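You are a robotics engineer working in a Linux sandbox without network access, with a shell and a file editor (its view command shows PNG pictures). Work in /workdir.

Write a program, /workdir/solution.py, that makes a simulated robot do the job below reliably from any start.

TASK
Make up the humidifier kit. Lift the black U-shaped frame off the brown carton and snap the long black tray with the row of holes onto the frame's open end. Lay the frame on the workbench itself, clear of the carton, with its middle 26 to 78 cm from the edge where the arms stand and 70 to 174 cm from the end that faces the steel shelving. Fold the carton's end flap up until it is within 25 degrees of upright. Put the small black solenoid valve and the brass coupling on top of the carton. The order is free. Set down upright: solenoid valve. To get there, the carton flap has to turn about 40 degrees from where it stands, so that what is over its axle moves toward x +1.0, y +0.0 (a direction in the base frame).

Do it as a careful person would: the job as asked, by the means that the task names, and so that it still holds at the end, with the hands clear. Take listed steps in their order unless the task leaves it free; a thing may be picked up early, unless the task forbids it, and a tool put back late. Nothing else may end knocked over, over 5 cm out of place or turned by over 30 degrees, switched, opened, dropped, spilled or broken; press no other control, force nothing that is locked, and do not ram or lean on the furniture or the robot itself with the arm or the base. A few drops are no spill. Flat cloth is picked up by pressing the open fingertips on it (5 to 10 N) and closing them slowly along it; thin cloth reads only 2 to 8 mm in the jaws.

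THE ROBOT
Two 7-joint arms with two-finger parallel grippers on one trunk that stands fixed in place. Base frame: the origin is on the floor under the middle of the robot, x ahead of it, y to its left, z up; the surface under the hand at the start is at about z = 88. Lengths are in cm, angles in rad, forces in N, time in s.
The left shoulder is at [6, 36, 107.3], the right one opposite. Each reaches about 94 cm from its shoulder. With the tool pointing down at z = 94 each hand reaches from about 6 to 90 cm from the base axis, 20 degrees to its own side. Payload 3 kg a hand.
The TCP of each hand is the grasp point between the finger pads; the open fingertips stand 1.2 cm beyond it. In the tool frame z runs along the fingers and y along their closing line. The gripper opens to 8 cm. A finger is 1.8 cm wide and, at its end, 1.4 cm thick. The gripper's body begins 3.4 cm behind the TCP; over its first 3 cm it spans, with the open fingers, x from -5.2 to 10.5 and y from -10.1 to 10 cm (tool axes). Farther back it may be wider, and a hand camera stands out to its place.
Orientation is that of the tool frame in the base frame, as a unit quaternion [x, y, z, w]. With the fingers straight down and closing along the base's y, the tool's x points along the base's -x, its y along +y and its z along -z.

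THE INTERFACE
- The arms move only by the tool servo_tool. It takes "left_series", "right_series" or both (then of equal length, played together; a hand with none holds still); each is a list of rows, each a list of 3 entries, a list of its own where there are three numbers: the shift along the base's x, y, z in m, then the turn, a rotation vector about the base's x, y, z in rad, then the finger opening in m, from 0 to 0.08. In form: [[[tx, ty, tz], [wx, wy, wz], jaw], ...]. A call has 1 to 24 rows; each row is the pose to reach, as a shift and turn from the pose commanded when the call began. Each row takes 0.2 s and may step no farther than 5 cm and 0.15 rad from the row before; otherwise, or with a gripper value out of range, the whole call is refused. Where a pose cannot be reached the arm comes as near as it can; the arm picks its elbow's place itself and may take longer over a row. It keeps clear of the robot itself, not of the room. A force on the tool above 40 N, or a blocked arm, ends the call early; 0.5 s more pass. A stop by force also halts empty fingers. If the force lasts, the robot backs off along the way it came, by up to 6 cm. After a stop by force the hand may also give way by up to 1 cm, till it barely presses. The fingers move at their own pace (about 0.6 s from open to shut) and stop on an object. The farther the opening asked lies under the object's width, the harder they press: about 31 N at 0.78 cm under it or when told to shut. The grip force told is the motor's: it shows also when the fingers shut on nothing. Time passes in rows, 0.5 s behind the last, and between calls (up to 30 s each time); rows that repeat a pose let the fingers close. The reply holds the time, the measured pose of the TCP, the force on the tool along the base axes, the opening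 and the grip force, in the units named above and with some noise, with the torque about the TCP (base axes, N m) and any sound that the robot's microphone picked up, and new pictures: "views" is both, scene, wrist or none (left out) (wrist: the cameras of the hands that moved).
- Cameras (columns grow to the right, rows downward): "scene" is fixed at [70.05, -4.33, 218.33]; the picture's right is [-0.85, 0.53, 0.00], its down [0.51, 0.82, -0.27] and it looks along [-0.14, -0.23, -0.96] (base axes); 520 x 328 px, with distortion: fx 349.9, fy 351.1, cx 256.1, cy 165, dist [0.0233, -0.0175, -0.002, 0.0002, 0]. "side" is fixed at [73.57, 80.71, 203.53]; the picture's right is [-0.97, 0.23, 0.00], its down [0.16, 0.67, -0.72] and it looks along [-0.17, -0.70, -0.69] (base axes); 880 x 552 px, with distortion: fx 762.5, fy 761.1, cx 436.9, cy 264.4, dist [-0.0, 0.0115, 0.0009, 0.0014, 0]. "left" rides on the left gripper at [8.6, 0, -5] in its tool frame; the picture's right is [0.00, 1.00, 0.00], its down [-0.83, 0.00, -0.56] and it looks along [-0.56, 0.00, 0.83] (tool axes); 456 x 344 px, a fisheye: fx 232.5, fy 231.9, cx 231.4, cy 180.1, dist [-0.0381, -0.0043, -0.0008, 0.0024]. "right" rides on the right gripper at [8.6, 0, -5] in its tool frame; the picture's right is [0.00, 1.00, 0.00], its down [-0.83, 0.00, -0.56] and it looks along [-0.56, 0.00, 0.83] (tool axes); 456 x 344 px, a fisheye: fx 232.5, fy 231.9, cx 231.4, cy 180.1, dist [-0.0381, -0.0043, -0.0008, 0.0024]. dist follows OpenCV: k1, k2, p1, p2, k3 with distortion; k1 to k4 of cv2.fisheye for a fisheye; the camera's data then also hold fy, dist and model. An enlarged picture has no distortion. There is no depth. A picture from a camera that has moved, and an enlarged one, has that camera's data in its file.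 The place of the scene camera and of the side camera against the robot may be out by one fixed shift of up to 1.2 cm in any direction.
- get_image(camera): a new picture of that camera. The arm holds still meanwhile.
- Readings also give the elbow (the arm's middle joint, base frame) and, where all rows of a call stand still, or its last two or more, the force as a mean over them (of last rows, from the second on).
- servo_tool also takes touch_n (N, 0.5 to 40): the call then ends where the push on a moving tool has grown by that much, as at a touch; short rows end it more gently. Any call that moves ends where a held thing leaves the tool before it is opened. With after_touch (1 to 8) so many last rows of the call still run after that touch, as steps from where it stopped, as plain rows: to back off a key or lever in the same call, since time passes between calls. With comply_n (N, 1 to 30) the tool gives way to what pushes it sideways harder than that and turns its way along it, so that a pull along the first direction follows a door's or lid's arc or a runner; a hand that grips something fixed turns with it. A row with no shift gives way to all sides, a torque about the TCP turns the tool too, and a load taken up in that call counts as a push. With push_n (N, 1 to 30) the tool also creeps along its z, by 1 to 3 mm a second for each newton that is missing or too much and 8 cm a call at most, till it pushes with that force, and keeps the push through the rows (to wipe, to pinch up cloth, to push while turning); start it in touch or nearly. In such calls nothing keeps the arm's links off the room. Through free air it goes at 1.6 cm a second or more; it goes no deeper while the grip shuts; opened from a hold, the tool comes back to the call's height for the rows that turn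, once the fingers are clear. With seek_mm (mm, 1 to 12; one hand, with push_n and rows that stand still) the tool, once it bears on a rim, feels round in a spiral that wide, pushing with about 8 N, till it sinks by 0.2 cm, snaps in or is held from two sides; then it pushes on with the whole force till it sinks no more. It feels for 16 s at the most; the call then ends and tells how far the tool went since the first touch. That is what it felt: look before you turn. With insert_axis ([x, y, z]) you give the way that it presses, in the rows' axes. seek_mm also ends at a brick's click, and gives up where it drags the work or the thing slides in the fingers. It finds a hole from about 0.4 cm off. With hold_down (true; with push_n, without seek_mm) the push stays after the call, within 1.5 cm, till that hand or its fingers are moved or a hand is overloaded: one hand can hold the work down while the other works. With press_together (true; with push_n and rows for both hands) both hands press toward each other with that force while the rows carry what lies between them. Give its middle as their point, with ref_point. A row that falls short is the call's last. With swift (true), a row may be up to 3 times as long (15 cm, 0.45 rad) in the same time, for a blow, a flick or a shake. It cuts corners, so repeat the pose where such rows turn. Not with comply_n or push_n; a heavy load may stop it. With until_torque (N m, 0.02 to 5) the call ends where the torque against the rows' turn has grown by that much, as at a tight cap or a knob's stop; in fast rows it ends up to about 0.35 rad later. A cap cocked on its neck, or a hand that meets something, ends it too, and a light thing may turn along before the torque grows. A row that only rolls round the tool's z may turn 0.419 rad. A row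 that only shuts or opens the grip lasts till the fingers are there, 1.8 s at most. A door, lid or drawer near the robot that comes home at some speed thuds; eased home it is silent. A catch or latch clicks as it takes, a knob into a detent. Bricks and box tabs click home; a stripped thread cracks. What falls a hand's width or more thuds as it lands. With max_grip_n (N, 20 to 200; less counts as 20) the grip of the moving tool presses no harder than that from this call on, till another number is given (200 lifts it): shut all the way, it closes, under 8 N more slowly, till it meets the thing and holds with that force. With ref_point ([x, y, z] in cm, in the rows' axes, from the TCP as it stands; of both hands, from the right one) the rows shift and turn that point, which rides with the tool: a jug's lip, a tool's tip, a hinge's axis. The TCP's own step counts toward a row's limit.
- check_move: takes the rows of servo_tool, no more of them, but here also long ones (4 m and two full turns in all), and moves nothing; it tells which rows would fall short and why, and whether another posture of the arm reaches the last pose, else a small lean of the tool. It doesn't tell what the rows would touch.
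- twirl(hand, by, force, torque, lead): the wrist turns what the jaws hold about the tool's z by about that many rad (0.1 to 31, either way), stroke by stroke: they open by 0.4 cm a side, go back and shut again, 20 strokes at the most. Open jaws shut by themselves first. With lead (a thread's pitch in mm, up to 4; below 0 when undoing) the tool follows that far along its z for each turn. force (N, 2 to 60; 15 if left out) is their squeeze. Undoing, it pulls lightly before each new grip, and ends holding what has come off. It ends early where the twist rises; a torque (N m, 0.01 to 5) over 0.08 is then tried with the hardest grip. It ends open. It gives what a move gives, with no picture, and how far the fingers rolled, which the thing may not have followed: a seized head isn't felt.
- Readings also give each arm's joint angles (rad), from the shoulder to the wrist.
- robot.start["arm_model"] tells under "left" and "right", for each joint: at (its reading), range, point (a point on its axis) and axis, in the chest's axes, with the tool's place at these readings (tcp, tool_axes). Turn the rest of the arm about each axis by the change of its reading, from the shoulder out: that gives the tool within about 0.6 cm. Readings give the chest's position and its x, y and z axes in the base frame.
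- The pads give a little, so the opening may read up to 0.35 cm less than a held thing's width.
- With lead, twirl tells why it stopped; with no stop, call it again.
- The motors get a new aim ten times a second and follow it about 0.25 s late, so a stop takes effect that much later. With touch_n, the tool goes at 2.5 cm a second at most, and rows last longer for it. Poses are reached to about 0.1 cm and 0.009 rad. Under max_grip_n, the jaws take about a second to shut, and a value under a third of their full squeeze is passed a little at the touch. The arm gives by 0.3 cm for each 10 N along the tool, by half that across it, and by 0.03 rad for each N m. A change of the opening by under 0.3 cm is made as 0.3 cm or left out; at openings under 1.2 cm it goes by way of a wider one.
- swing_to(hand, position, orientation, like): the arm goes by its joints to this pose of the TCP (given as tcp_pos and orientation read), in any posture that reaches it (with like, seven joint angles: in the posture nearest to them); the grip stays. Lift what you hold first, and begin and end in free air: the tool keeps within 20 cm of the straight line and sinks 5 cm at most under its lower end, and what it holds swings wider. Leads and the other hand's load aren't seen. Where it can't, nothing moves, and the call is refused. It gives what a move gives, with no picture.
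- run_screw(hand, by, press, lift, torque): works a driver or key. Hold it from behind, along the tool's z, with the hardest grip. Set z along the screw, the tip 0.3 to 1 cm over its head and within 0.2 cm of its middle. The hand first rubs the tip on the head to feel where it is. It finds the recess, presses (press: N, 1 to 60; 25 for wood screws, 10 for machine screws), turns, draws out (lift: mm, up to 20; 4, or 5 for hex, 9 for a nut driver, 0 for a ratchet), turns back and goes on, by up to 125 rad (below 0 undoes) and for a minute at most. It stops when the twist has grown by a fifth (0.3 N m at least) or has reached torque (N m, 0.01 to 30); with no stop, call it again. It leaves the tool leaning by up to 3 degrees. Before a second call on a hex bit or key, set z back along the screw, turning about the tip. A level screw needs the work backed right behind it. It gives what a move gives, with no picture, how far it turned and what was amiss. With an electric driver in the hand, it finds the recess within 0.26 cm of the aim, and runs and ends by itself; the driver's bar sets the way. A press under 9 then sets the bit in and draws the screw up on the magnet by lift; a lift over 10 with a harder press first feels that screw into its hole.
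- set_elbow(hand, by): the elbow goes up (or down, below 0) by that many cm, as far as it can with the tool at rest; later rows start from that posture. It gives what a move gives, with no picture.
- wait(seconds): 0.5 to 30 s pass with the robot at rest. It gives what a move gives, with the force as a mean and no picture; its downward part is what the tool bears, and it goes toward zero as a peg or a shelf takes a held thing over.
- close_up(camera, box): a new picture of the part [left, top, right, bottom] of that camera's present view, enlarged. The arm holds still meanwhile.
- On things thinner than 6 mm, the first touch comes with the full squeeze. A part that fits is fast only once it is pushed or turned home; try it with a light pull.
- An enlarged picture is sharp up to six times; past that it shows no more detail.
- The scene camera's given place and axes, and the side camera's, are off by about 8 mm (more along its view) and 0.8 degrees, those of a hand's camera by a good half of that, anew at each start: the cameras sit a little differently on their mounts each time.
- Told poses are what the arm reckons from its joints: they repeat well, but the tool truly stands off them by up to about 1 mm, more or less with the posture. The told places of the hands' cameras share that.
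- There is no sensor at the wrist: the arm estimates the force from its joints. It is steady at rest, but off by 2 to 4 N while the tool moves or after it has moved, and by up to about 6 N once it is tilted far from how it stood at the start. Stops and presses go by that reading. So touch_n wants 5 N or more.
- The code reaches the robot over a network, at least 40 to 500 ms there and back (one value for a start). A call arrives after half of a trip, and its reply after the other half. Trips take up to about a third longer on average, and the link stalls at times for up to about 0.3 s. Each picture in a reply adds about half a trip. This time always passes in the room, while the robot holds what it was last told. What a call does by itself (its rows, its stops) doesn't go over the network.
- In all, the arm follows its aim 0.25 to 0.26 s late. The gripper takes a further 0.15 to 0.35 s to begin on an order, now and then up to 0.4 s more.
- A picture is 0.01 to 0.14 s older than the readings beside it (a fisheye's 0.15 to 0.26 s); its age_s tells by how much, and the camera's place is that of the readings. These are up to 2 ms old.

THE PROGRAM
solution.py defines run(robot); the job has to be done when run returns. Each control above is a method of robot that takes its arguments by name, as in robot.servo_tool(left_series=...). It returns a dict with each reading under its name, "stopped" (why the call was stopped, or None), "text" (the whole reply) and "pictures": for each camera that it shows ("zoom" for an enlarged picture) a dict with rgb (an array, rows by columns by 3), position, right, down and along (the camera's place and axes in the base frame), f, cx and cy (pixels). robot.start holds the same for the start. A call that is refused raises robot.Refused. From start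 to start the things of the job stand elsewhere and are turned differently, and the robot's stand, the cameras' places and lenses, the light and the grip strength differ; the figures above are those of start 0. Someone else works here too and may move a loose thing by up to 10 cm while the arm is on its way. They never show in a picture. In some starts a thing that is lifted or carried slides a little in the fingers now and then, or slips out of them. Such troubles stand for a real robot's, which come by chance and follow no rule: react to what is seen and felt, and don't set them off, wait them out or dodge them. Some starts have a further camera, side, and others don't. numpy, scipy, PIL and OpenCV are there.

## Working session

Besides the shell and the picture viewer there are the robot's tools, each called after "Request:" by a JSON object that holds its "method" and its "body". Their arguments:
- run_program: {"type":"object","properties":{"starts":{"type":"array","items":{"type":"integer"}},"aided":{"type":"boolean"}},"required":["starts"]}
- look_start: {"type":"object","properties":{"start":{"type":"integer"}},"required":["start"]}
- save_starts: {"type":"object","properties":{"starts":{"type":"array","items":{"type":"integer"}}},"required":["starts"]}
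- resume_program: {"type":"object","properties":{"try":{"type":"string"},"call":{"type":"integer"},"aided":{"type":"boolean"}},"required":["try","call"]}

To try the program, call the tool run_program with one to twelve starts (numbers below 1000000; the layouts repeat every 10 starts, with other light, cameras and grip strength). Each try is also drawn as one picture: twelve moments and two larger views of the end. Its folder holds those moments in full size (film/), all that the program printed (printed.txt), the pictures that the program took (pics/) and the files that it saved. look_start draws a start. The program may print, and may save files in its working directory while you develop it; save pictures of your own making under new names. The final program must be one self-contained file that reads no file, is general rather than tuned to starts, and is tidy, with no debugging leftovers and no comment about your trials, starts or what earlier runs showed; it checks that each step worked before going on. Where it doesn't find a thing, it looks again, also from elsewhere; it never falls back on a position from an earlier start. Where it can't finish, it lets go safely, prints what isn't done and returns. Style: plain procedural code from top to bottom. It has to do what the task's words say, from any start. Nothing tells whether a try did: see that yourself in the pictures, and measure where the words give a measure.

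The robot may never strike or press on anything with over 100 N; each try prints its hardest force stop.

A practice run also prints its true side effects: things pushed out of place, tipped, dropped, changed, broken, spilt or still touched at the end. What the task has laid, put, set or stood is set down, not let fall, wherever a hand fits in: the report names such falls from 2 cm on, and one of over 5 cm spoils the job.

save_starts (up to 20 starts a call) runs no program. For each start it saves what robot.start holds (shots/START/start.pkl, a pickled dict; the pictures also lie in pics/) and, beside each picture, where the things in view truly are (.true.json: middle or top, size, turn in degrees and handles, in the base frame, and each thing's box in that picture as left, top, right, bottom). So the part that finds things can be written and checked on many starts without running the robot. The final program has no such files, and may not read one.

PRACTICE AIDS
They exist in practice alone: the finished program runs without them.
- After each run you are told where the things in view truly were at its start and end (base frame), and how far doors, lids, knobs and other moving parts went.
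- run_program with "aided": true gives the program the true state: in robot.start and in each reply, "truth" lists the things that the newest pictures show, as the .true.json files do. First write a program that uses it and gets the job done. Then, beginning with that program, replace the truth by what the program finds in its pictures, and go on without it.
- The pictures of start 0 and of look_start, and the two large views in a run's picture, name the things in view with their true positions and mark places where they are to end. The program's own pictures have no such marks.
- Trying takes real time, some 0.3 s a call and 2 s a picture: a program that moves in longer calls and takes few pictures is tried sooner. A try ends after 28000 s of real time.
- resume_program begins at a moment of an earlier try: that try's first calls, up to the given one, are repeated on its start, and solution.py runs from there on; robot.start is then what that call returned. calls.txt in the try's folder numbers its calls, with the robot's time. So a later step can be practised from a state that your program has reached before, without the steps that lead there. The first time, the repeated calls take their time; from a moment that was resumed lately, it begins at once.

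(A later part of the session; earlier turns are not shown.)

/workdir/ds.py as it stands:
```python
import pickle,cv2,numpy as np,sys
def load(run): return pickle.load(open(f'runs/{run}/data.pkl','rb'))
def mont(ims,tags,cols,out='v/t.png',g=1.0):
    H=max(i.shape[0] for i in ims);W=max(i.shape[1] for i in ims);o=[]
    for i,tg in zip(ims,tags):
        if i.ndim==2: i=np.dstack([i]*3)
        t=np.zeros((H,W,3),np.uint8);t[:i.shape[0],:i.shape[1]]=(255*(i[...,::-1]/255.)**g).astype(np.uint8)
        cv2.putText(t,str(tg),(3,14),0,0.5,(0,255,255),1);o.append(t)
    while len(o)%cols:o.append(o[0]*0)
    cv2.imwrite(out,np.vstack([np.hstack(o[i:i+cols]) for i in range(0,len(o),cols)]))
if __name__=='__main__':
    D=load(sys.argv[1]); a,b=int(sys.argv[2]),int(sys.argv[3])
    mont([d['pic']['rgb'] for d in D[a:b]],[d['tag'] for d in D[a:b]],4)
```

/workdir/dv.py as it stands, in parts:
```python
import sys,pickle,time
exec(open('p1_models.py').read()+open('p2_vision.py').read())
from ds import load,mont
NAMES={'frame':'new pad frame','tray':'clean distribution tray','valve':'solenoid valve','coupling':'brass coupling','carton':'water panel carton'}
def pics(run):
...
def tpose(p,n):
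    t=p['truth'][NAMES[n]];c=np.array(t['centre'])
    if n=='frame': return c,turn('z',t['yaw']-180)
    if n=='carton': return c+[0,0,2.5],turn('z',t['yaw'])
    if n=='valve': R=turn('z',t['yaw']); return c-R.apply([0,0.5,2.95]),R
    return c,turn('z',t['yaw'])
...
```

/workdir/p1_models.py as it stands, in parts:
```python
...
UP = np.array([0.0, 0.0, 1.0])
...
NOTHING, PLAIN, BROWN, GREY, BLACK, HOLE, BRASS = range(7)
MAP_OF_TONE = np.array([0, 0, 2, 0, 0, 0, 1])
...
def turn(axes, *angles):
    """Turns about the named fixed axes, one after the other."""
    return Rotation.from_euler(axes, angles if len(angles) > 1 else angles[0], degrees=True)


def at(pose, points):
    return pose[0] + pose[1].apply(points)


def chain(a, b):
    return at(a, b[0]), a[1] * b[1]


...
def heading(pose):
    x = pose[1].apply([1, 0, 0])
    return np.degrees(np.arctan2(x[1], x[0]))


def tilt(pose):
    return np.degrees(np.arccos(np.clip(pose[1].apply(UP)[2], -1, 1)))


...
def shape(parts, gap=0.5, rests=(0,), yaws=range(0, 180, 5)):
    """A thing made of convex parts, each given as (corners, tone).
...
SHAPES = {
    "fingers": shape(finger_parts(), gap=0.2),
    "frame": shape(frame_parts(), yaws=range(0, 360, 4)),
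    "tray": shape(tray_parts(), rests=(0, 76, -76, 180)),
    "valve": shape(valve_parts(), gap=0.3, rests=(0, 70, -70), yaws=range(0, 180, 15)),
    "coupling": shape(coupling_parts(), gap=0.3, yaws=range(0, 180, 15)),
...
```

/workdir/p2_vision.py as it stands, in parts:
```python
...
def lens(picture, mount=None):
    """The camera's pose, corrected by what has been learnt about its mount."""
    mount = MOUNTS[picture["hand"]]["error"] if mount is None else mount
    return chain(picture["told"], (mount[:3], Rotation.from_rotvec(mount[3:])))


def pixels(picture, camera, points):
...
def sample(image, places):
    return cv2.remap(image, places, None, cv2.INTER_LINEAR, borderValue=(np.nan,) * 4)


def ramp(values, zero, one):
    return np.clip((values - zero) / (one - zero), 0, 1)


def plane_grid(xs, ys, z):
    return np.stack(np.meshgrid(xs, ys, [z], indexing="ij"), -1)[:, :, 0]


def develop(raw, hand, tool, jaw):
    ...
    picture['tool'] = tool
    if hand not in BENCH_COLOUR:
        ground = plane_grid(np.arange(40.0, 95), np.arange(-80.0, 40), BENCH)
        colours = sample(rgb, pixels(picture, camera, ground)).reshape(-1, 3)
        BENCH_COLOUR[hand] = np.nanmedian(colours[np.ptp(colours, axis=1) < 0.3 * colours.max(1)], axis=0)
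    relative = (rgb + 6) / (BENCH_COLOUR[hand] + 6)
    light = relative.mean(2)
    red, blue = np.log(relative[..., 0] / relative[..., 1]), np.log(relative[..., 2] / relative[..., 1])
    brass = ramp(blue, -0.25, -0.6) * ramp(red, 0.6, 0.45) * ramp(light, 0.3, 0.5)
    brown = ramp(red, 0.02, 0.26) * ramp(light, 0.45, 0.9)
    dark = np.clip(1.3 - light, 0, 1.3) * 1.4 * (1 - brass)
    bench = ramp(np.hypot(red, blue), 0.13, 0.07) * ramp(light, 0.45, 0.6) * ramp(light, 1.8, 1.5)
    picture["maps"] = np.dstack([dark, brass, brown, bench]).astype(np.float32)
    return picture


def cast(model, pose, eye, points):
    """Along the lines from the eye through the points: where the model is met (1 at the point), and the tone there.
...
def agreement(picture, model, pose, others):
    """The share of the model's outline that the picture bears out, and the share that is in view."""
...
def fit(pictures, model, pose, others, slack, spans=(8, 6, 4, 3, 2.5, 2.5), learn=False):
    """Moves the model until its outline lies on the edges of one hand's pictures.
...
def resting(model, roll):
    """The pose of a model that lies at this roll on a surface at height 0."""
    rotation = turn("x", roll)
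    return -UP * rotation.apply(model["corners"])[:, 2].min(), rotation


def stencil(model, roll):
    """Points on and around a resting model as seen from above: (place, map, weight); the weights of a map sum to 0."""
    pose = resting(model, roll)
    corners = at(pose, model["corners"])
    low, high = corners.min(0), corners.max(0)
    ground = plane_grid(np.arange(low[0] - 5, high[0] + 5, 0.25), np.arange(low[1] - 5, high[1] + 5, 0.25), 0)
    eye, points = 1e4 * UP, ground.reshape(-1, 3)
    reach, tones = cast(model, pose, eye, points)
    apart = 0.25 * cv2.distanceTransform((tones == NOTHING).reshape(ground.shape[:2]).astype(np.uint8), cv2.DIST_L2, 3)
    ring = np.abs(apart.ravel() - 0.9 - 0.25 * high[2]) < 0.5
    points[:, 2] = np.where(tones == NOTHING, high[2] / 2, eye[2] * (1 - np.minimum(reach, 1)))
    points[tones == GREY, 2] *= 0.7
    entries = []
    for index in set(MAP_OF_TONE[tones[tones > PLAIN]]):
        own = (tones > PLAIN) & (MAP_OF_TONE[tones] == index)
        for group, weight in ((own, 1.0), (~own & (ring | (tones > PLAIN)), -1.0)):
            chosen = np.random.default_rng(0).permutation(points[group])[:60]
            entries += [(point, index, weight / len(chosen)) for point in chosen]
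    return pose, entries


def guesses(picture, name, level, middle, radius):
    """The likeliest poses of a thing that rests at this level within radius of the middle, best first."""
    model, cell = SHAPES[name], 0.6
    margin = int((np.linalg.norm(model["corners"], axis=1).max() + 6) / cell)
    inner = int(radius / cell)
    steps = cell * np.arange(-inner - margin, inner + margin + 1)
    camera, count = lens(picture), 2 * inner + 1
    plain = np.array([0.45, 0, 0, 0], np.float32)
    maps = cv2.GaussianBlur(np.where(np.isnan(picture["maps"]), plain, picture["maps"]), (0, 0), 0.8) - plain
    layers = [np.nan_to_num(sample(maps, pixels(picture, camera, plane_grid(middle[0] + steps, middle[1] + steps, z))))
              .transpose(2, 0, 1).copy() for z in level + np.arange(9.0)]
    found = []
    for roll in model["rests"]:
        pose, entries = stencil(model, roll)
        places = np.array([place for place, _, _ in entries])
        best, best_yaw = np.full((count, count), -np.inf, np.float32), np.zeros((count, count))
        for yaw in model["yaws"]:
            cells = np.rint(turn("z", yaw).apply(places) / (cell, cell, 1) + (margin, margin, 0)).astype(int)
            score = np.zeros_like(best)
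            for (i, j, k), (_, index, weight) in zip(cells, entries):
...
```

```bash
cd /workdir && python - <<'E'
s=open('p2_vision.py').read()
s=s.replace("""    brass = ramp(blue, -0.25, -0.6) * ramp(red, 0.6, 0.45) * ramp(light, 0.3, 0.5)
    brown = ramp(red, 0.02, 0.26) * ramp(light, 0.45, 0.9)
""","""    brown = ramp(red, 0.02, 0.22) * ramp(light, 0.45, 0.9)
    glint = ramp(light, 1.9, 2.6) * ramp(red, 0.17, 0.12)
    brass = np.maximum(ramp(-blue - red, 0.0, 0.14) * ramp(red, 0.03, 0.11) * ramp(light, 0.3, 0.5), glint)
""")
a=s.index("def stencil(")
s=s[:a]+'''def stencil(model, roll):
    """How a resting model looks from above: groups of points, each with a map to read, and which must exceed which."""
    pose = resting(model, roll)
    corners = at(pose, model["corners"])
    low, high = corners.min(0), corners.max(0)
    ground = plane_grid(np.arange(low[0] - 5, high[0] + 5, 0.25), np.arange(low[1] - 5, high[1] + 5, 0.25), 0)
    eye, points = 1e4 * UP, ground.reshape(-1, 3)
    reach, tones = cast(model, pose, eye, points)
    apart = 0.25 * cv2.distanceTransform((tones == NOTHING).reshape(ground.shape[:2]).astype(np.uint8), cv2.DIST_L2, 3)
    ring = np.abs(apart.ravel() - 0.9 - 0.25 * high[2]) < 0.5
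    points[:, 2] = np.where(tones == NOTHING, high[2] / 2, eye[2] * (1 - np.minimum(reach, 1)))
    points[tones == GREY, 2] *= 0.7
    outward = (points - (low + high) / 2)[:, :2] / (high - low + 3)[:2]
    side = np.hstack([outward, -outward]).argmax(1)
    main = MAP_OF_TONE[tones.max()]
    own = (tones > PLAIN) & (MAP_OF_TONE[tones] == main)
    groups = {"own": (own, main), **{k: (ring & (side == k), main) for k in range(4)}}
    contrasts = [("own", k) for k in range(4)]
    if np.any(tones == HOLE):
        groups.update(holes=(tones == HOLE, main), floor=(tones == GREY, main))
        contrasts += [("holes", "floor")] * 2
    if np.any((tones > PLAIN) & ~own):
        groups["rest"] = (tones > PLAIN) & ~own, main
        contrasts += [("own", "rest")] * 2
    chance = np.random.default_rng(0)
    return pose, {key: (chance.permutation(points[chosen])[:60 if key == "own" else 20], index)
                  for key, (chosen, index) in groups.items()}, contrasts


def guesses(picture, name, level, middle, radius):
    """The likeliest poses of a thing that rests at this level within radius of the middle, as (score, pose)."""
    model, cell = SHAPES[name], 0.6
    margin = int((np.linalg.norm(model["corners"], axis=1).max() + 6) / cell)
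    inner = int(radius / cell)
    steps = cell * np.arange(-inner - margin, inner + margin + 1)
    camera, count = lens(picture), 2 * inner + 1
    maps = np.nan_to_num(np.maximum(picture["maps"][..., :3] * (1.7, 1, 1) - (0.6, 0, 0), 0)).astype(np.float32)
    maps = cv2.GaussianBlur(maps, (0, 0), 0.7)
    layers = [np.nan_to_num(sample(maps, pixels(picture, camera, plane_grid(middle[0] + steps, middle[1] + steps, z))))
              .transpose(2, 0, 1).copy() for z in level + np.arange(9.0)]
    found = []
    for roll in model["rests"]:
        pose, groups, contrasts = stencil(model, roll)
        best, best_yaw = np.full((count, count), -np.inf), np.zeros((count, count))
        for yaw in model["yaws"]:
            means = {}
            for key, (points, index) in groups.items():
                cells = np.rint(turn("z", yaw).apply(points) / (cell, cell, 1) + (margin, margin, 0)).astype(int)
                means[key] = sum(layers[k][index, i:i + count, j:j + count] for i, j, k in cells) / len(cells)
            steps_up = np.tanh([means[high] - means[low] for high, low in contrasts])
            score = (steps_up.mean(0) + steps_up.min(0)) / 2
            best_yaw[score > best] = yaw
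            best = np.maximum(best, score)
        for _ in range(3):
            i, j = np.unravel_index(best.argmax(), best.shape)
            place = np.array([middle[0] + steps[margin + i], middle[1] + steps[margin + j], level])
            found.append((best[i, j], chain((place, turn("z", best_yaw[i, j])), pose)))
            best[max(i - 4, 0):i + 5, max(j - 4, 0):j + 5] = -np.inf
    return sorted(found, key=lambda guess: -guess[0])
'''
open('p2_vision.py','w').write(s)
E
cat > t10.py <<'E'
from dv import *
for r in ['011_start0','011_start11','011_start12','011_start13','011_start15']:
    P=pics(r)
    for n,t,lev,rad in(('frame','survey_l',93,65),('tray','survey_r',88,65),('valve','survey_r',88,65),('coupling','survey_r',88,65),('tray','tray0',88,13),('frame','frame',93,13),('valve','solenoid valve',88,13),('coupling','brass coupling',88,13),('valve','solenoid valve set',93,13),('coupling','brass coupling set',93,13)):
        if t not in P: continue
        p=P[t]
        if NAMES[n] not in p['truth'] or (lev==93 and p['truth'][NAMES[n]]['centre'][2]<93): continue
        T=tpose(p,n);t0=time.time();G=guesses(p,n,lev,(62,-25) if rad>20 else T[0]+2,rad);t1=time.time()-t0
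        o=[]
        for sc,g in G[:4]:
            f=fit([p],SHAPES[n],g,{},(2,2,.1,.5,.5,10),spans=(5,4,3,2,2));a=agreement(p,SHAPES[n],f,{})
            o.append(f"{np.linalg.norm(f[0]-T[0]):.1f}/{tilt(f):.0f}/{(heading(f)-heading(T)+90)%180-90:.0f}:{sc:.2f},{a[0]:.2f}")
        print(r[9:],n,rad,round(t1,1),' '.join(o))
E
python t10.py
```

```text
0 frame 65 0.3 0.4/0/-0:0.65,0.78 15.3/0/-83:0.64,0.30 11.3/0/-88:0.61,0.19
0 tray 65 0.6 52.3/76/-0:0.85,0.64 52.3/76/0:0.85,0.64 54.7/180/0:0.82,0.65 0.9/76/-0:0.78,0.73
0 valve 65 0.2 54.3/70/30:0.64,0.53 53.3/70/42:0.58,0.44 3.2/70/0:0.50,0.28 0.4/0/-2:0.42,0.88
0 coupling 65 0.1 0.7/0/-2:0.61,0.96 50.4/0/47:0.39,0.36 2.5/0/-38:0.32,0.36
0 tray 13 0.2 0.8/76/-5:0.79,0.24 0.9/76/-0:0.74,0.29 1.2/180/-0:0.66,0.27 4.2/76/-7:0.61,0.15
0 frame 13 0.1 1.2/0/-3:0.70,0.36 9.2/0/84:0.67,0.20 10.0/0/-88:0.65,0.17
0 valve 13 0.0 0.2/0/-1:0.55,0.78 4.5/0/-64:0.37,0.13 2.2/70/67:0.34,0.09 1.5/70/32:0.33,0.08
0 coupling 13 0.0 0.3/0/-0:0.65,0.95 2.9/0/-38:0.28,0.26 2.7/0/-77:0.18,0.24
11 frame 65 0.3 0.3/0/-0:0.79,0.76 10.3/0/0:0.68,0.44 10.7/0/85:0.68,0.25
11 tray 65 0.5 54.6/180/-0:0.86,0.67 52.2/76/-1:0.83,0.68 52.2/76/-1:0.82,0.66 54.7/180/-1:0.81,0.42
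11 valve 65 0.2 26.2/70/-90:0.62,0.29 0.4/0/7:0.56,0.66 28.1/70/-81:0.54,0.27 2.7/70/-12:0.48,0.23
11 coupling 65 0.1 0.4/0/-1:0.61,0.95 24.7/0/-66:0.41,0.55 23.0/0/-87:0.31,0.37
11 tray 13 0.2 0.8/76/-6:0.78,0.22 1.0/76/-3:0.73,0.26 1.2/180/0:0.67,0.18 0.2/0/-0:0.62,0.63
11 frame 13 0.1 1.8/0/-6:0.69,0.30 9.2/0/83:0.65,0.19 5.5/0/-77:0.61,0.19
11 valve 13 0.0 0.5/0/8:0.56,0.30 2.1/70/20:0.43,0.17 4.0/0/-87:0.40,0.09 2.1/70/14:0.39,0.25
12 frame 65 0.3 1.1/0/0:0.73,0.58 9.9/0/83:0.67,0.22 3.7/0/0:0.67,0.64
12 tray 65 0.5 55.9/180/11:0.88,0.48 54.6/180/6:0.87,0.69 52.8/76/-1:0.84,0.52 52.8/76/-0:0.84,0.73
12 valve 65 0.1 24.8/70/4:0.60,0.40 0.1/0/-1:0.56,0.75 24.2/70/-27:0.54,0.44 24.8/70/2:0.44,0.27
12 coupling 65 0.1 0.3/0/1:0.60,0.94 24.7/0/-0:0.31,0.34 26.2/0/19:0.25,0.28
12 tray 13 0.2 0.8/76/-5:0.77,0.17 1.0/76/0:0.75,0.29 1.1/180/-0:0.65,0.21 4.1/180/8:0.59,0.10
12 frame 13 0.1 5.2/0/-77:0.65,0.18 1.7/0/-6:0.61,0.29 9.1/0/84:0.58,0.20
12 valve 13 0.0 0.1/0/-0:0.48,0.89 2.1/70/10:0.46,0.11 5.7/0/4:0.38,0.14 1.8/70/-10:0.38,0.10
12 coupling 13 0.0 0.1/0/-1:0.63,0.84 2.5/0/-67:0.24,0.26 2.5/0/68:0.19,0.21
12 valve 13 0.0 0.2/0/0:0.59,0.84 1.4/70/1:0.36,0.34 2.0/70/24:0.36,0.19 3.5/0/-74:0.35,0.14
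12 coupling 13 0.0 0.2/0/0:0.65,0.94 6.7/0/-17:0.46,0.32 8.4/0/63:0.32,0.13
13 frame 65 0.3 0.9/0/-0:0.73,0.52 11.5/0/0:0.68,0.38 15.6/0/-88:0.66,0.27
13 tray 65 0.5 55.3/180/1:0.87,0.74 55.6/180/1:0.86,0.38 52.8/76/-1:0.84,0.66 52.8/76/0:0.83,0.69
13 valve 65 0.2 38.9/70/69:0.54,0.42 2.5/70/-6:0.52,0.12 39.2/70/44:0.46,0.29 0.2/0/5:0.43,0.88
13 coupling 65 0.1 0.5/0/-6:0.55,0.87 38.8/0/21:0.36,0.46 35.7/0/49:0.32,0.36
13 tray 13 0.2 0.9/76/-6:0.77,0.23 1.2/76/-1:0.71,0.29 1.5/180/-3:0.63,0.21 4.7/76/-1:0.62,0.17
13 frame 13 0.1 9.0/0/83:0.66,0.19 1.9/0/-7:0.65,0.25 6.3/0/-79:0.53,0.18
15 frame 65 0.3 1.6/0/-2:0.85,0.33 11.5/0/87:0.70,0.19 12.9/0/-1:0.70,0.30
15 valve 65 0.2 0.3/0/-4:0.68,0.53 38.6/70/63:0.61,0.34 39.1/70/65:0.52,0.30 3.3/70/-85:0.40,0.30
15 coupling 65 0.1 0.2/0/-4:0.59,0.96 40.0/0/-59:0.32,0.45 37.6/0/-51:0.25,0.25
15 tray 13 0.2 0.8/76/-4:0.65,0.23 1.2/76/-2:0.56,0.25 4.4/76/0:0.55,0.20 0.1/0/1:0.51,0.71
15 frame 13 0.1 1.8/0/-6:0.72,0.31 9.9/0/87:0.68,0.24 1.4/0/-3:0.57,0.29
```

```bash
cd /workdir && ls && cat p1_models.py
```

```text
ba.py
build.sh
cal.pkl
ds.py
dv.py
e1.py
e2.py
e3.py
e4.py
e5.py
e6.py
e7.py
e8.py
lib.py
meas.py
mont.py
p1_models.py
p2_vision.py
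pics
ref.pkl
refine.py
runs
shots
solution.py
start0
t1.py
t10.py
t11.py
t12.py
t13.py
t2.py
t3.py
t4.py
t5.py
t6.py
t7.py
t8.py
t9.py
tile.py
v
"""Make up the humidifier kit with two arms and their hand cameras.

Lengths are in cm, angles in degrees, forces in N. A pose is (position, rotation) in the base frame.
"""
import itertools

import cv2
import numpy as np
from scipy.spatial import ConvexHull
from scipy.spatial.transform import Rotation

BENCH = 88.0
UP = np.array([0.0, 0.0, 1.0])
LENS_PLACE = np.array([8.6, 0.0, -5.0])
LENS_AXIS = np.array([-0.5625, 0.0, 0.8268])
NOTHING, PLAIN, BROWN, GREY, BLACK, HOLE, BRASS = range(7)
MAP_OF_TONE = np.array([0, 0, 2, 0, 0, 0, 1])


# ---------------------------------------------------------------- geometry

def unit(v):
    return v / (np.linalg.norm(v, axis=-1, keepdims=True) + 1e-12)


def turn(axes, *angles):
    """Turns about the named fixed axes, one after the other."""
    return Rotation.from_euler(axes, angles if len(angles) > 1 else angles[0], degrees=True)


def at(pose, points):
    return pose[0] + pose[1].apply(points)


def chain(a, b):
    return at(a, b[0]), a[1] * b[1]


def inverse(pose):
    return -pose[1].inv().apply(pose[0]), pose[1].inv()


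def heading(pose):
    x = pose[1].apply([1, 0, 0])
    return np.degrees(np.arctan2(x[1], x[0]))


def tilt(pose):
    return np.degrees(np.arccos(np.clip(pose[1].apply(UP)[2], -1, 1)))


# ---------------------------------------------------------------- shapes of the things

def box(xs, ys, zs):
    return np.array(list(itertools.product(xs, ys, zs)), float)


def rod(axis, ends, radius, sides, middle=(0, 0, 0)):
    """Corners of a regular prism along the x or z axis."""
    a = np.arange(sides) * 2 * np.pi / sides
    rings = [np.c_[np.full(sides, end), radius * np.cos(a), radius * np.sin(a)] for end in ends]
    return np.roll(np.vstack(rings), axis, axis=1) + middle


def mirrored(corners, axis):
    return [corners, corners * np.where(np.arange(3) == axis, -1, 1)]


def shape(parts, gap=0.5, rests=(0,), yaws=range(0, 180, 5)):
    """A thing made of convex parts, each given as (corners, tone).

    gap spaces the marks on its edges, rests are its stable rolls about x, yaws the headings that a search tries.
    """
    planes, marks = [], []
    for corners, _ in parts:
        hull = ConvexHull(corners)
        faces = hull.equations
        planes.append(np.resize(np.unique(faces.round(5) + 0.0, axis=0), (10, 4)))
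        for i, k in itertools.product(range(len(faces)), range(3)):
            j = hull.neighbors[i, k]
            a, b = corners[np.delete(hull.simplices[i], k)]
            length = np.linalg.norm(b - a)
            if j > i and faces[i, :3] @ faces[j, :3] < 0.9999 and length > 0.7 * gap:
                count = int(min(round(length / gap), 24))
                marks += [[a + s * (b - a), (b - a) / length, faces[i, :3], faces[j, :3]]
                          for s in (np.arange(count) + 0.5) / count]
    return dict(corners=np.vstack([corners for corners, _ in parts]), tones=np.array([tone for _, tone in parts]),
                planes=np.array(planes), marks=np.array(marks), rests=rests, yaws=yaws)


def toned(tone, *parts):
    return [(corners, tone) for corners in parts]


def frame_parts():
    """Origin in the middle, the open end toward -y."""
    web = np.vstack([box((13.12, 13.22), (-19.8, 17.9), (-2.72, 2.72)), box((13.56,), (-19.8, 17.9), (0,))])
    rail = np.vstack([box((12.22,), (-19.4, 17.9), (2.52, 2.66)), box((13.43,), (-19.4, 17.9), (2.6, 2.8))])
    rails = [r for half in mirrored(rail, 2) for r in mirrored(half, 0)]
    end = np.vstack([box((-13.2, 13.2), (15.63, 17.9), (-2.38, 2.38)), box((0,), (18.76,), (-2.38, 2.38))])
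    return toned(BLACK, *mirrored(web, 0), *rails, end, box((-0.9, 0.9), (18, 19.8), (-0.8, 0.8)))


def tray_parts():
    """Origin in the middle, long along x, the flanged open side up."""
    sides = mirrored(box((-12.75, 12.75), (2.05, 2.25), (0.1, 2.4)), 1)
    ends = mirrored(box((12.61, 12.75), (-2.05, 2.05), (0.1, 2.4)), 0)
    flanges = mirrored(box((-11.38, 11.38), (2.25, 3.53), (2.2, 2.4)), 1)
    tabs = mirrored(box((12.75, 13.22), (-1.65, 1.65), (2.2, 2.4)), 0)
    skirts = mirrored(box((-12.05, 12.05), (2.2, 2.39), (-2.5, -0.7)), 1)
    floor = box((-12.75, 12.75), (-2.25, 2.25), (-0.7, 0.1))
    holes = [rod(2, (0.1, 0.55), 0.87, 8, (3.775 * (i - 2.5), 0, 0)) for i in range(6)]
    return toned(BLACK, *sides, *ends, *flanges, *tabs, *skirts, floor) + toned(HOLE, *holes)


def valve_parts():
    """Origin under the middle of the foot, the ports along x."""
    nuts = mirrored(rod(0, (2.27, 3.35), 0.72, 6, (0, 0, 1.2)), 0)
    pipe, cap = rod(0, (-2.27, 2.27), 0.45, 6, (0, 0, 1.2)), rod(2, (5.3, 5.9), 0.62, 6)
    body, coil = box((-1.5, 1.5), (-0.95, 0.95), (0, 2.2)), box((-1.53, 1.53), (-1.5, 1.5), (2.3, 5.3))
    return toned(BRASS, *nuts, pipe, cap, body) + toned(BLACK, coil)


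def coupling_parts():
    """Origin in the middle, long along x."""
    return toned(BRASS, *mirrored(rod(0, (1.0, 2.55), 1.5, 6), 0), rod(0, (-1, 1), 1.05, 8))


def carton_parts():
    """Origin in the middle of the top, the flap toward -x."""
    printed, body = box((-16.7, 16.7), (-12.53, 12.18), (0, 0.02)), box((-17.3, 17.3), (-13.2, 13.2), (-5, 0))
    return [(printed, BROWN), (body, PLAIN)]


def finger_parts(jaw=8.0):
    """In the tool frame: the pale backs and links of the fingers, and their dark pads."""
    back = box((-0.9, 0.9), (0.93, 1.43), (-0.6, 0.95))
    link = np.vstack([box((-0.9, 0.9), (0.8, 1.57), (-0.6,)), box((-0.9, 0.9), (1.51, 2.53), (-2,))])
    pad = box((-0.9, 0.9), (0.05, 0.93), (-0.6, 0.95))
    return [(corners, tone) for part, tone in ((back, BROWN), (link, BROWN), (pad, PLAIN))
            for corners in mirrored(part + (0, jaw / 2, 0), 1)]


def knuckles(jaw):
    return mirrored(box((-1.0, 1.0), (jaw / 2 + 0.7, jaw / 2 + 2.6), (-3.4, -2)), 1)


SHAPES = {
    "fingers": shape(finger_parts(), gap=0.2),
    "frame": shape(frame_parts(), yaws=range(0, 360, 4)),
    "tray": shape(tray_parts(), rests=(0, 76, -76, 180)),
    "valve": shape(valve_parts(), gap=0.3, rests=(0, 70, -70), yaws=range(0, 180, 15)),
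    "coupling": shape(coupling_parts(), gap=0.3, yaws=range(0, 180, 15)),
    "carton": shape(carton_parts(), yaws=range(-88, 90, 4)),
}
```

```bash
cd /workdir && cat p2_vision.py
```

```text
# ---------------------------------------------------------------- pictures

MOUNTS = {}
BENCH_COLOUR = {}


def lens(picture, mount=None):
    """The camera's pose, corrected by what has been learnt about its mount."""
    mount = MOUNTS[picture["hand"]]["error"] if mount is None else mount
    return chain(picture["told"], (mount[:3], Rotation.from_rotvec(mount[3:])))


def pixels(picture, camera, points):
    local = (points - camera[0]) @ camera[1].as_matrix()
    radius = np.hypot(local[..., 0], local[..., 1]) + 1e-9
    angle = np.minimum(np.arctan2(radius, local[..., 2]), 1.6)
    scale = angle * np.polyval(np.r_[picture["dist"][::-1], 1], angle ** 2) / radius
    return np.stack([picture["cx"] + picture["f"] * scale * local[..., 0],
                     picture["cy"] + picture["fy"] * scale * local[..., 1]], -1).astype(np.float32)


def sample(image, places):
    return cv2.remap(image, places, None, cv2.INTER_LINEAR, borderValue=(np.nan,) * 4)


def ramp(values, zero, one):
    return np.clip((values - zero) / (one - zero), 0, 1)


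def plane_grid(xs, ys, z):
    return np.stack(np.meshgrid(xs, ys, [z], indexing="ij"), -1)[:, :, 0]


def develop(raw, hand, tool, jaw):
    """Adds maps of how dark, brass, brown and bench-like each pixel is; NaN where the own hand hides the view."""
    picture = dict(raw, hand=hand)
    axes = np.column_stack([raw["right"], raw["down"], raw["along"]])
    picture["told"] = np.array(raw["position"], float), Rotation.from_matrix(axes)
    MOUNTS.setdefault(hand, dict(error=np.zeros(6), weight=np.diag([0.6 ** -2] * 3 + [0.008 ** -2] * 3)))
    camera = lens(picture)
    rgb = cv2.GaussianBlur(raw["rgb"].astype(np.float32), (0, 0), 0.6)
    rows, columns = np.indices(rgb.shape[:2])
    hidden = (np.hypot(columns - raw["cx"], rows - raw["cy"]) > 0.98 * raw["f"]).astype(np.uint8)
    body = [box((-3, 3.4), (y, y + 1), (-4.2, -3.4)) for y in range(-10, 10)]
    for corners in [corners for corners, _ in finger_parts(jaw)] + knuckles(jaw) + body:
        outline = cv2.convexHull(pixels(picture, camera, at(tool, corners)).astype(np.int32))
        cv2.fillConvexPoly(hidden, outline, 1)
    rgb[cv2.dilate(hidden, np.ones((9, 9), np.uint8)) > 0] = np.nan
    picture['tool'] = tool
    if hand not in BENCH_COLOUR:
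        ground = plane_grid(np.arange(40.0, 95), np.arange(-80.0, 40), BENCH)
        colours = sample(rgb, pixels(picture, camera, ground)).reshape(-1, 3)
        BENCH_COLOUR[hand] = np.nanmedian(colours[np.ptp(colours, axis=1) < 0.3 * colours.max(1)], axis=0)
    relative = (rgb + 6) / (BENCH_COLOUR[hand] + 6)
    light = relative.mean(2)
    red, blue = np.log(relative[..., 0] / relative[..., 1]), np.log(relative[..., 2] / relative[..., 1])
    brown = ramp(red, 0.02, 0.22) * ramp(light, 0.45, 0.9)
    glint = ramp(light, 1.9, 2.6) * ramp(red, 0.17, 0.12)
    brass = np.maximum(ramp(-blue - red, 0.0, 0.14) * ramp(red, 0.03, 0.11) * ramp(light, 0.3, 0.5), glint)
    dark = np.clip(1.3 - light, 0, 1.3) * 1.4 * (1 - brass)
    bench = ramp(np.hypot(red, blue), 0.13, 0.07) * ramp(light, 0.45, 0.6) * ramp(light, 1.8, 1.5)
    picture["maps"] = np.dstack([dark, brass, brown, bench]).astype(np.float32)
    return picture


def cast(model, pose, eye, points):
    """Along the lines from the eye through the points: where the model is met (1 at the point), and the tone there.

    Black plastic that faces up shines with the room's light and looks grey.
    """
    axes = pose[1].as_matrix()
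    normals = model["planes"][..., :3] @ axes.T
    rate = ((points - eye) @ normals.reshape(-1, 3).T).reshape(-1, *normals.shape[:2]) + 1e-12
    reach = -(normals @ (eye - pose[0]) + model["planes"][..., 3]) / rate
    entries = np.where(rate < 0, reach, -np.inf)
    enter, leave = entries.max(2), np.where(rate > 0, reach, np.inf).min(2)
    enter[(enter > leave) | (leave < 0)] = np.inf
    rows, part = np.arange(len(points)), enter.argmin(1)
    tone = model["tones"][part]
    tone[(tone == BLACK) & (normals[part, entries[rows, part].argmax(1), 2] > 0.6)] = GREY
    return enter[rows, part], np.where(np.isfinite(enter[rows, part]), tone, NOTHING)


def outline(picture, camera, model, pose, others):
    """The model's visible edges between two tones: places, directions to the paler side, maps to read, pixel sizes."""
    eye = camera[0]
    marks = model["marks"] @ pose[1].as_matrix().T
    spots = marks[:, 0] + pose[0]
    facing = np.einsum("nk,nfk->nf", spots - eye, marks[:, 2:]).min(1) < 0
    spots, along = spots[facing], marks[facing, 1]
    unhidden = cast(model, pose, eye, spots + 0.02 * unit(marks[facing, 2] + marks[facing, 3]))[0] > 0.997
    spots, along = spots[unhidden], along[unhidden]
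    across = unit(np.cross(spots - eye, along))
    size = np.linalg.norm(spots - eye, axis=1) / picture["f"]
    sides = np.array([cast(model, pose, eye, spots + s * size[:, None] * across)[1] for s in (-1.5, -0.1, 0.1, 1.5)])
    tones = sides.max(0)
    one, other = sides[:2], sides[2:]
    seen = ((one.min(0) > other.max(0)) | (other.min(0) > one.max(0))) & (tones > PLAIN)
    outward = across * np.sign(sides[1] - sides[2])[:, None]
    spots, outward, tones, size = spots[seen], outward[seen], tones[seen], size[seen]
    seen = np.ones(len(spots), bool)
    for (name, other), s in itertools.product(others.items(), (-4, 4)):
        reach, tone = cast(SHAPES[name], other, eye, spots + s * size[:, None] * outward)
        seen &= (reach > 1) & (tone <= BROWN)
    return spots[seen], outward[seen], MAP_OF_TONE[tones[seen]], size[seen]


def profiles(picture, camera, marks, steps):
    """Each outline point's tone map, read across the outline at these steps (pixels, outward)."""
    spots, outward, tones, size = marks
    if not len(spots):
        return np.zeros((0, len(steps)))
    lines = spots[:, None] + (outward * size[:, None])[:, None] * steps[:, None]
    return sample(picture["maps"], pixels(picture, camera, lines))[np.arange(len(spots)), :, tones]


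def edge_offsets(picture, camera, marks, span):
    """How far outside each outline point the picture's edge lies, and how much that can be trusted."""
    steps = np.arange(-span - 1.5, span + 1.6, 0.5)
    values = profiles(picture, camera, marks, steps)
    drop, steps = np.nan_to_num(values[:, :-4] - values[:, 4:]), steps[2:-2]
    peaks = (drop[:, 1:-1] >= drop[:, :-2]) & (drop[:, 1:-1] > drop[:, 2:])
    merit = np.minimum(drop[:, 1:-1], 0.5) * peaks * np.exp(-0.7 * (steps[1:-1] / span) ** 2)
    rows, best = np.arange(len(drop)), merit.argmax(1) + 1
    before, peak, after = drop[rows, best - 1], drop[rows, best], drop[rows, best + 1]
    shift = np.clip(0.5 * (after - before) / np.maximum(2 * peak - before - after, 1e-6), -0.5, 0.5)
    return (steps[best] + 0.5 * shift) * marks[3], ramp(merit.max(1, initial=0), 0.04, 0.25)


def agreement(picture, model, pose, others):
    """The share of the model's outline that the picture bears out, and the share that is in view."""
    camera = lens(picture)
    marks = outline(picture, camera, model, pose, others)
    values = profiles(picture, camera, marks, np.array([-2.0, -1.2, 1.2, 2.0]))
    drop = values[:, :2].max(1, initial=0) - values[:, 2:].min(1, initial=9)
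    known = np.isfinite(drop)
    return ramp(drop[known], 0.1, 0.35).sum() / (known.sum() + 3), known.sum() / (len(drop) + 1e-9)


def fit(pictures, model, pose, others, slack, spans=(8, 6, 4, 3, 2.5, 2.5), learn=False):
    """Moves the model until its outline lies on the edges of one hand's pictures.

    slack is how far the pose may be out along and about the base axes. With learn, the camera's mount is fitted too.
    """
    mount = MOUNTS[pictures[0]["hand"]]
    error, start = mount["error"].copy(), pose
    prior = np.zeros((12, 12))
    prior[:6, :6] = np.diag(np.r_[slack[:3], np.radians(slack[3:])] ** -2.0)
    prior[6:, 6:] = mount["weight"] if learn else 1e9 * np.eye(6)
    for span in spans:
        rows, offsets, weights, sizes = [], [], [], []
        for picture in pictures:
            camera = lens(picture, error)
            spots, outward, _, size = marks = outline(picture, camera, model, pose, others)
            offset, trust = edge_offsets(picture, camera, marks, span)
            axes = camera[1].as_matrix()
            rows.append(np.hstack([outward, np.cross(spots - pose[0], outward),
                                   -outward @ axes, -np.cross(spots - camera[0], outward) @ axes]))
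            offsets.append(offset)
            weights.append(trust / (1.5 * size) ** 2)
            sizes.append(size)
        rows, offsets, weights, sizes = (np.concatenate(v) for v in (rows, offsets, weights, sizes))
        strayed = np.r_[pose[0] - start[0], (pose[1] * start[1].inv()).as_rotvec(), error - mount["error"]]
        step = np.zeros(12)
        for width in (1.0, 0.5, 0.25, 0.25):
            robust = weights / (1 + ((offsets - rows @ step) / (width * span * sizes)) ** 2)
            normal = rows.T @ (rows * robust[:, None]) + prior
            step = np.linalg.solve(normal, rows.T @ (robust * offsets) - prior @ strayed)
        pose = pose[0] + step[:3], Rotation.from_rotvec(step[3:6]) * pose[1]
        error += step[6:]
    if learn:
        doubt = np.linalg.inv(normal)[6:, 6:] + np.diag([0.03] * 3 + [0.0005] * 3) ** 2
        mount.update(error=error, weight=np.linalg.inv(doubt))
    return pose


def pale(picture):
    light = cv2.GaussianBlur(picture["rgb"].mean(2, dtype=np.float32), (0, 0), 0.6) / 200
    return dict(picture, maps=np.dstack([light] * 3))


def learn_mount(picture):
    """Finds the open fingers in the picture, and from them how the camera sits."""
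    picture = pale(picture)
    camera, model = picture["told"], SHAPES["fingers"]
    spots, outward, _, size = outline(picture, camera, model, picture["tool"], {})
    shifts = box(*[np.arange(-1.8, 1.81, 0.15)] * 3)
    moved = spots - camera[1].apply(shifts)[:, None]
    inside, outside = (sample(picture["maps"], pixels(picture, camera, moved + s * size[:, None] * outward))[..., 0]
                       for s in (-3, 3))
    MOUNTS[picture["hand"]]["error"][:3] = shifts[np.nan_to_num(np.minimum(inside - outside, 0.4)).sum(1).argmax()]
    fit([picture], model, picture["tool"], {}, np.full(6, 1e-4), spans=(5, 3, 2, 2), learn=True)
    return agreement(picture, model, picture["tool"], {})[0]


def resting(model, roll):
    """The pose of a model that lies at this roll on a surface at height 0."""
    rotation = turn("x", roll)
    return -UP * rotation.apply(model["corners"])[:, 2].min(), rotation


def stencil(model, roll):
    """How a resting model looks from above: groups of points, each with a map to read, and which must exceed which."""
    pose = resting(model, roll)
    corners = at(pose, model["corners"])
    low, high = corners.min(0), corners.max(0)
    ground = plane_grid(np.arange(low[0] - 5, high[0] + 5, 0.25), np.arange(low[1] - 5, high[1] + 5, 0.25), 0)
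    eye, points = 1e4 * UP, ground.reshape(-1, 3)
    reach, tones = cast(model, pose, eye, points)
    apart = 0.25 * cv2.distanceTransform((tones == NOTHING).reshape(ground.shape[:2]).astype(np.uint8), cv2.DIST_L2, 3)
    ring = np.abs(apart.ravel() - 0.9 - 0.25 * high[2]) < 0.5
    points[:, 2] = np.where(tones == NOTHING, high[2] / 2, eye[2] * (1 - np.minimum(reach, 1)))
    points[tones == GREY, 2] *= 0.7
    outward = (points - (low + high) / 2)[:, :2] / (high - low + 3)[:2]
    side = np.hstack([outward, -outward]).argmax(1)
    main = MAP_OF_TONE[tones.max()]
    own = (tones > PLAIN) & (MAP_OF_TONE[tones] == main)
    groups = {"own": (own, main), **{k: (ring & (side == k), main) for k in range(4)}}
    contrasts = [("own", k) for k in range(4)]
    if np.any(tones == HOLE):
        groups.update(holes=(tones == HOLE, main), floor=(tones == GREY, main))
        contrasts += [("holes", "floor")] * 2
    if np.any((tones > PLAIN) & ~own):
        groups["rest"] = (tones > PLAIN) & ~own, main
        contrasts += [("own", "rest")] * 2
    chance = np.random.default_rng(0)
    return pose, {key: (chance.permutation(points[chosen])[:60 if key == "own" else 20], index)
                  for key, (chosen, index) in groups.items()}, contrasts


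def guesses(picture, name, level, middle, radius):
    """The likeliest poses of a thing that rests at this level within radius of the middle, as (score, pose)."""
    model, cell = SHAPES[name], 0.6
    margin = int((np.linalg.norm(model["corners"], axis=1).max() + 6) / cell)
    inner = int(radius / cell)
    steps = cell * np.arange(-inner - margin, inner + margin + 1)
    camera, count = lens(picture), 2 * inner + 1
    maps = np.nan_to_num(np.maximum(picture["maps"][..., :3] * (1.7, 1, 1) - (0.6, 0, 0), 0)).astype(np.float32)
    maps = cv2.GaussianBlur(maps, (0, 0), 0.7)
    layers = [np.nan_to_num(sample(maps, pixels(picture, camera, plane_grid(middle[0] + steps, middle[1] + steps, z))))
              .transpose(2, 0, 1).copy() for z in level + np.arange(9.0)]
    found = []
    for roll in model["rests"]:
        pose, groups, contrasts = stencil(model, roll)
        best, best_yaw = np.full((count, count), -np.inf), np.zeros((count, count))
        for yaw in model["yaws"]:
            means = {}
            for key, (points, index) in groups.items():
                cells = np.rint(turn("z", yaw).apply(points) / (cell, cell, 1) + (margin, margin, 0)).astype(int)
                means[key] = sum(layers[k][index, i:i + count, j:j + count] for i, j, k in cells) / len(cells)
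            steps_up = np.tanh([means[high] - means[low] for high, low in contrasts])
            score = (steps_up.mean(0) + steps_up.min(0)) / 2
            best_yaw[score > best] = yaw
            best = np.maximum(best, score)
        for _ in range(3):
            i, j = np.unravel_index(best.argmax(), best.shape)
            place = np.array([middle[0] + steps[margin + i], middle[1] + steps[margin + j], level])
            found.append((best[i, j], chain((place, turn("z", best_yaw[i, j])), pose)))
            best[max(i - 4, 0):i + 5, max(j - 4, 0):j + 5] = -np.inf
    return sorted(found, key=lambda guess: -guess[0])
```

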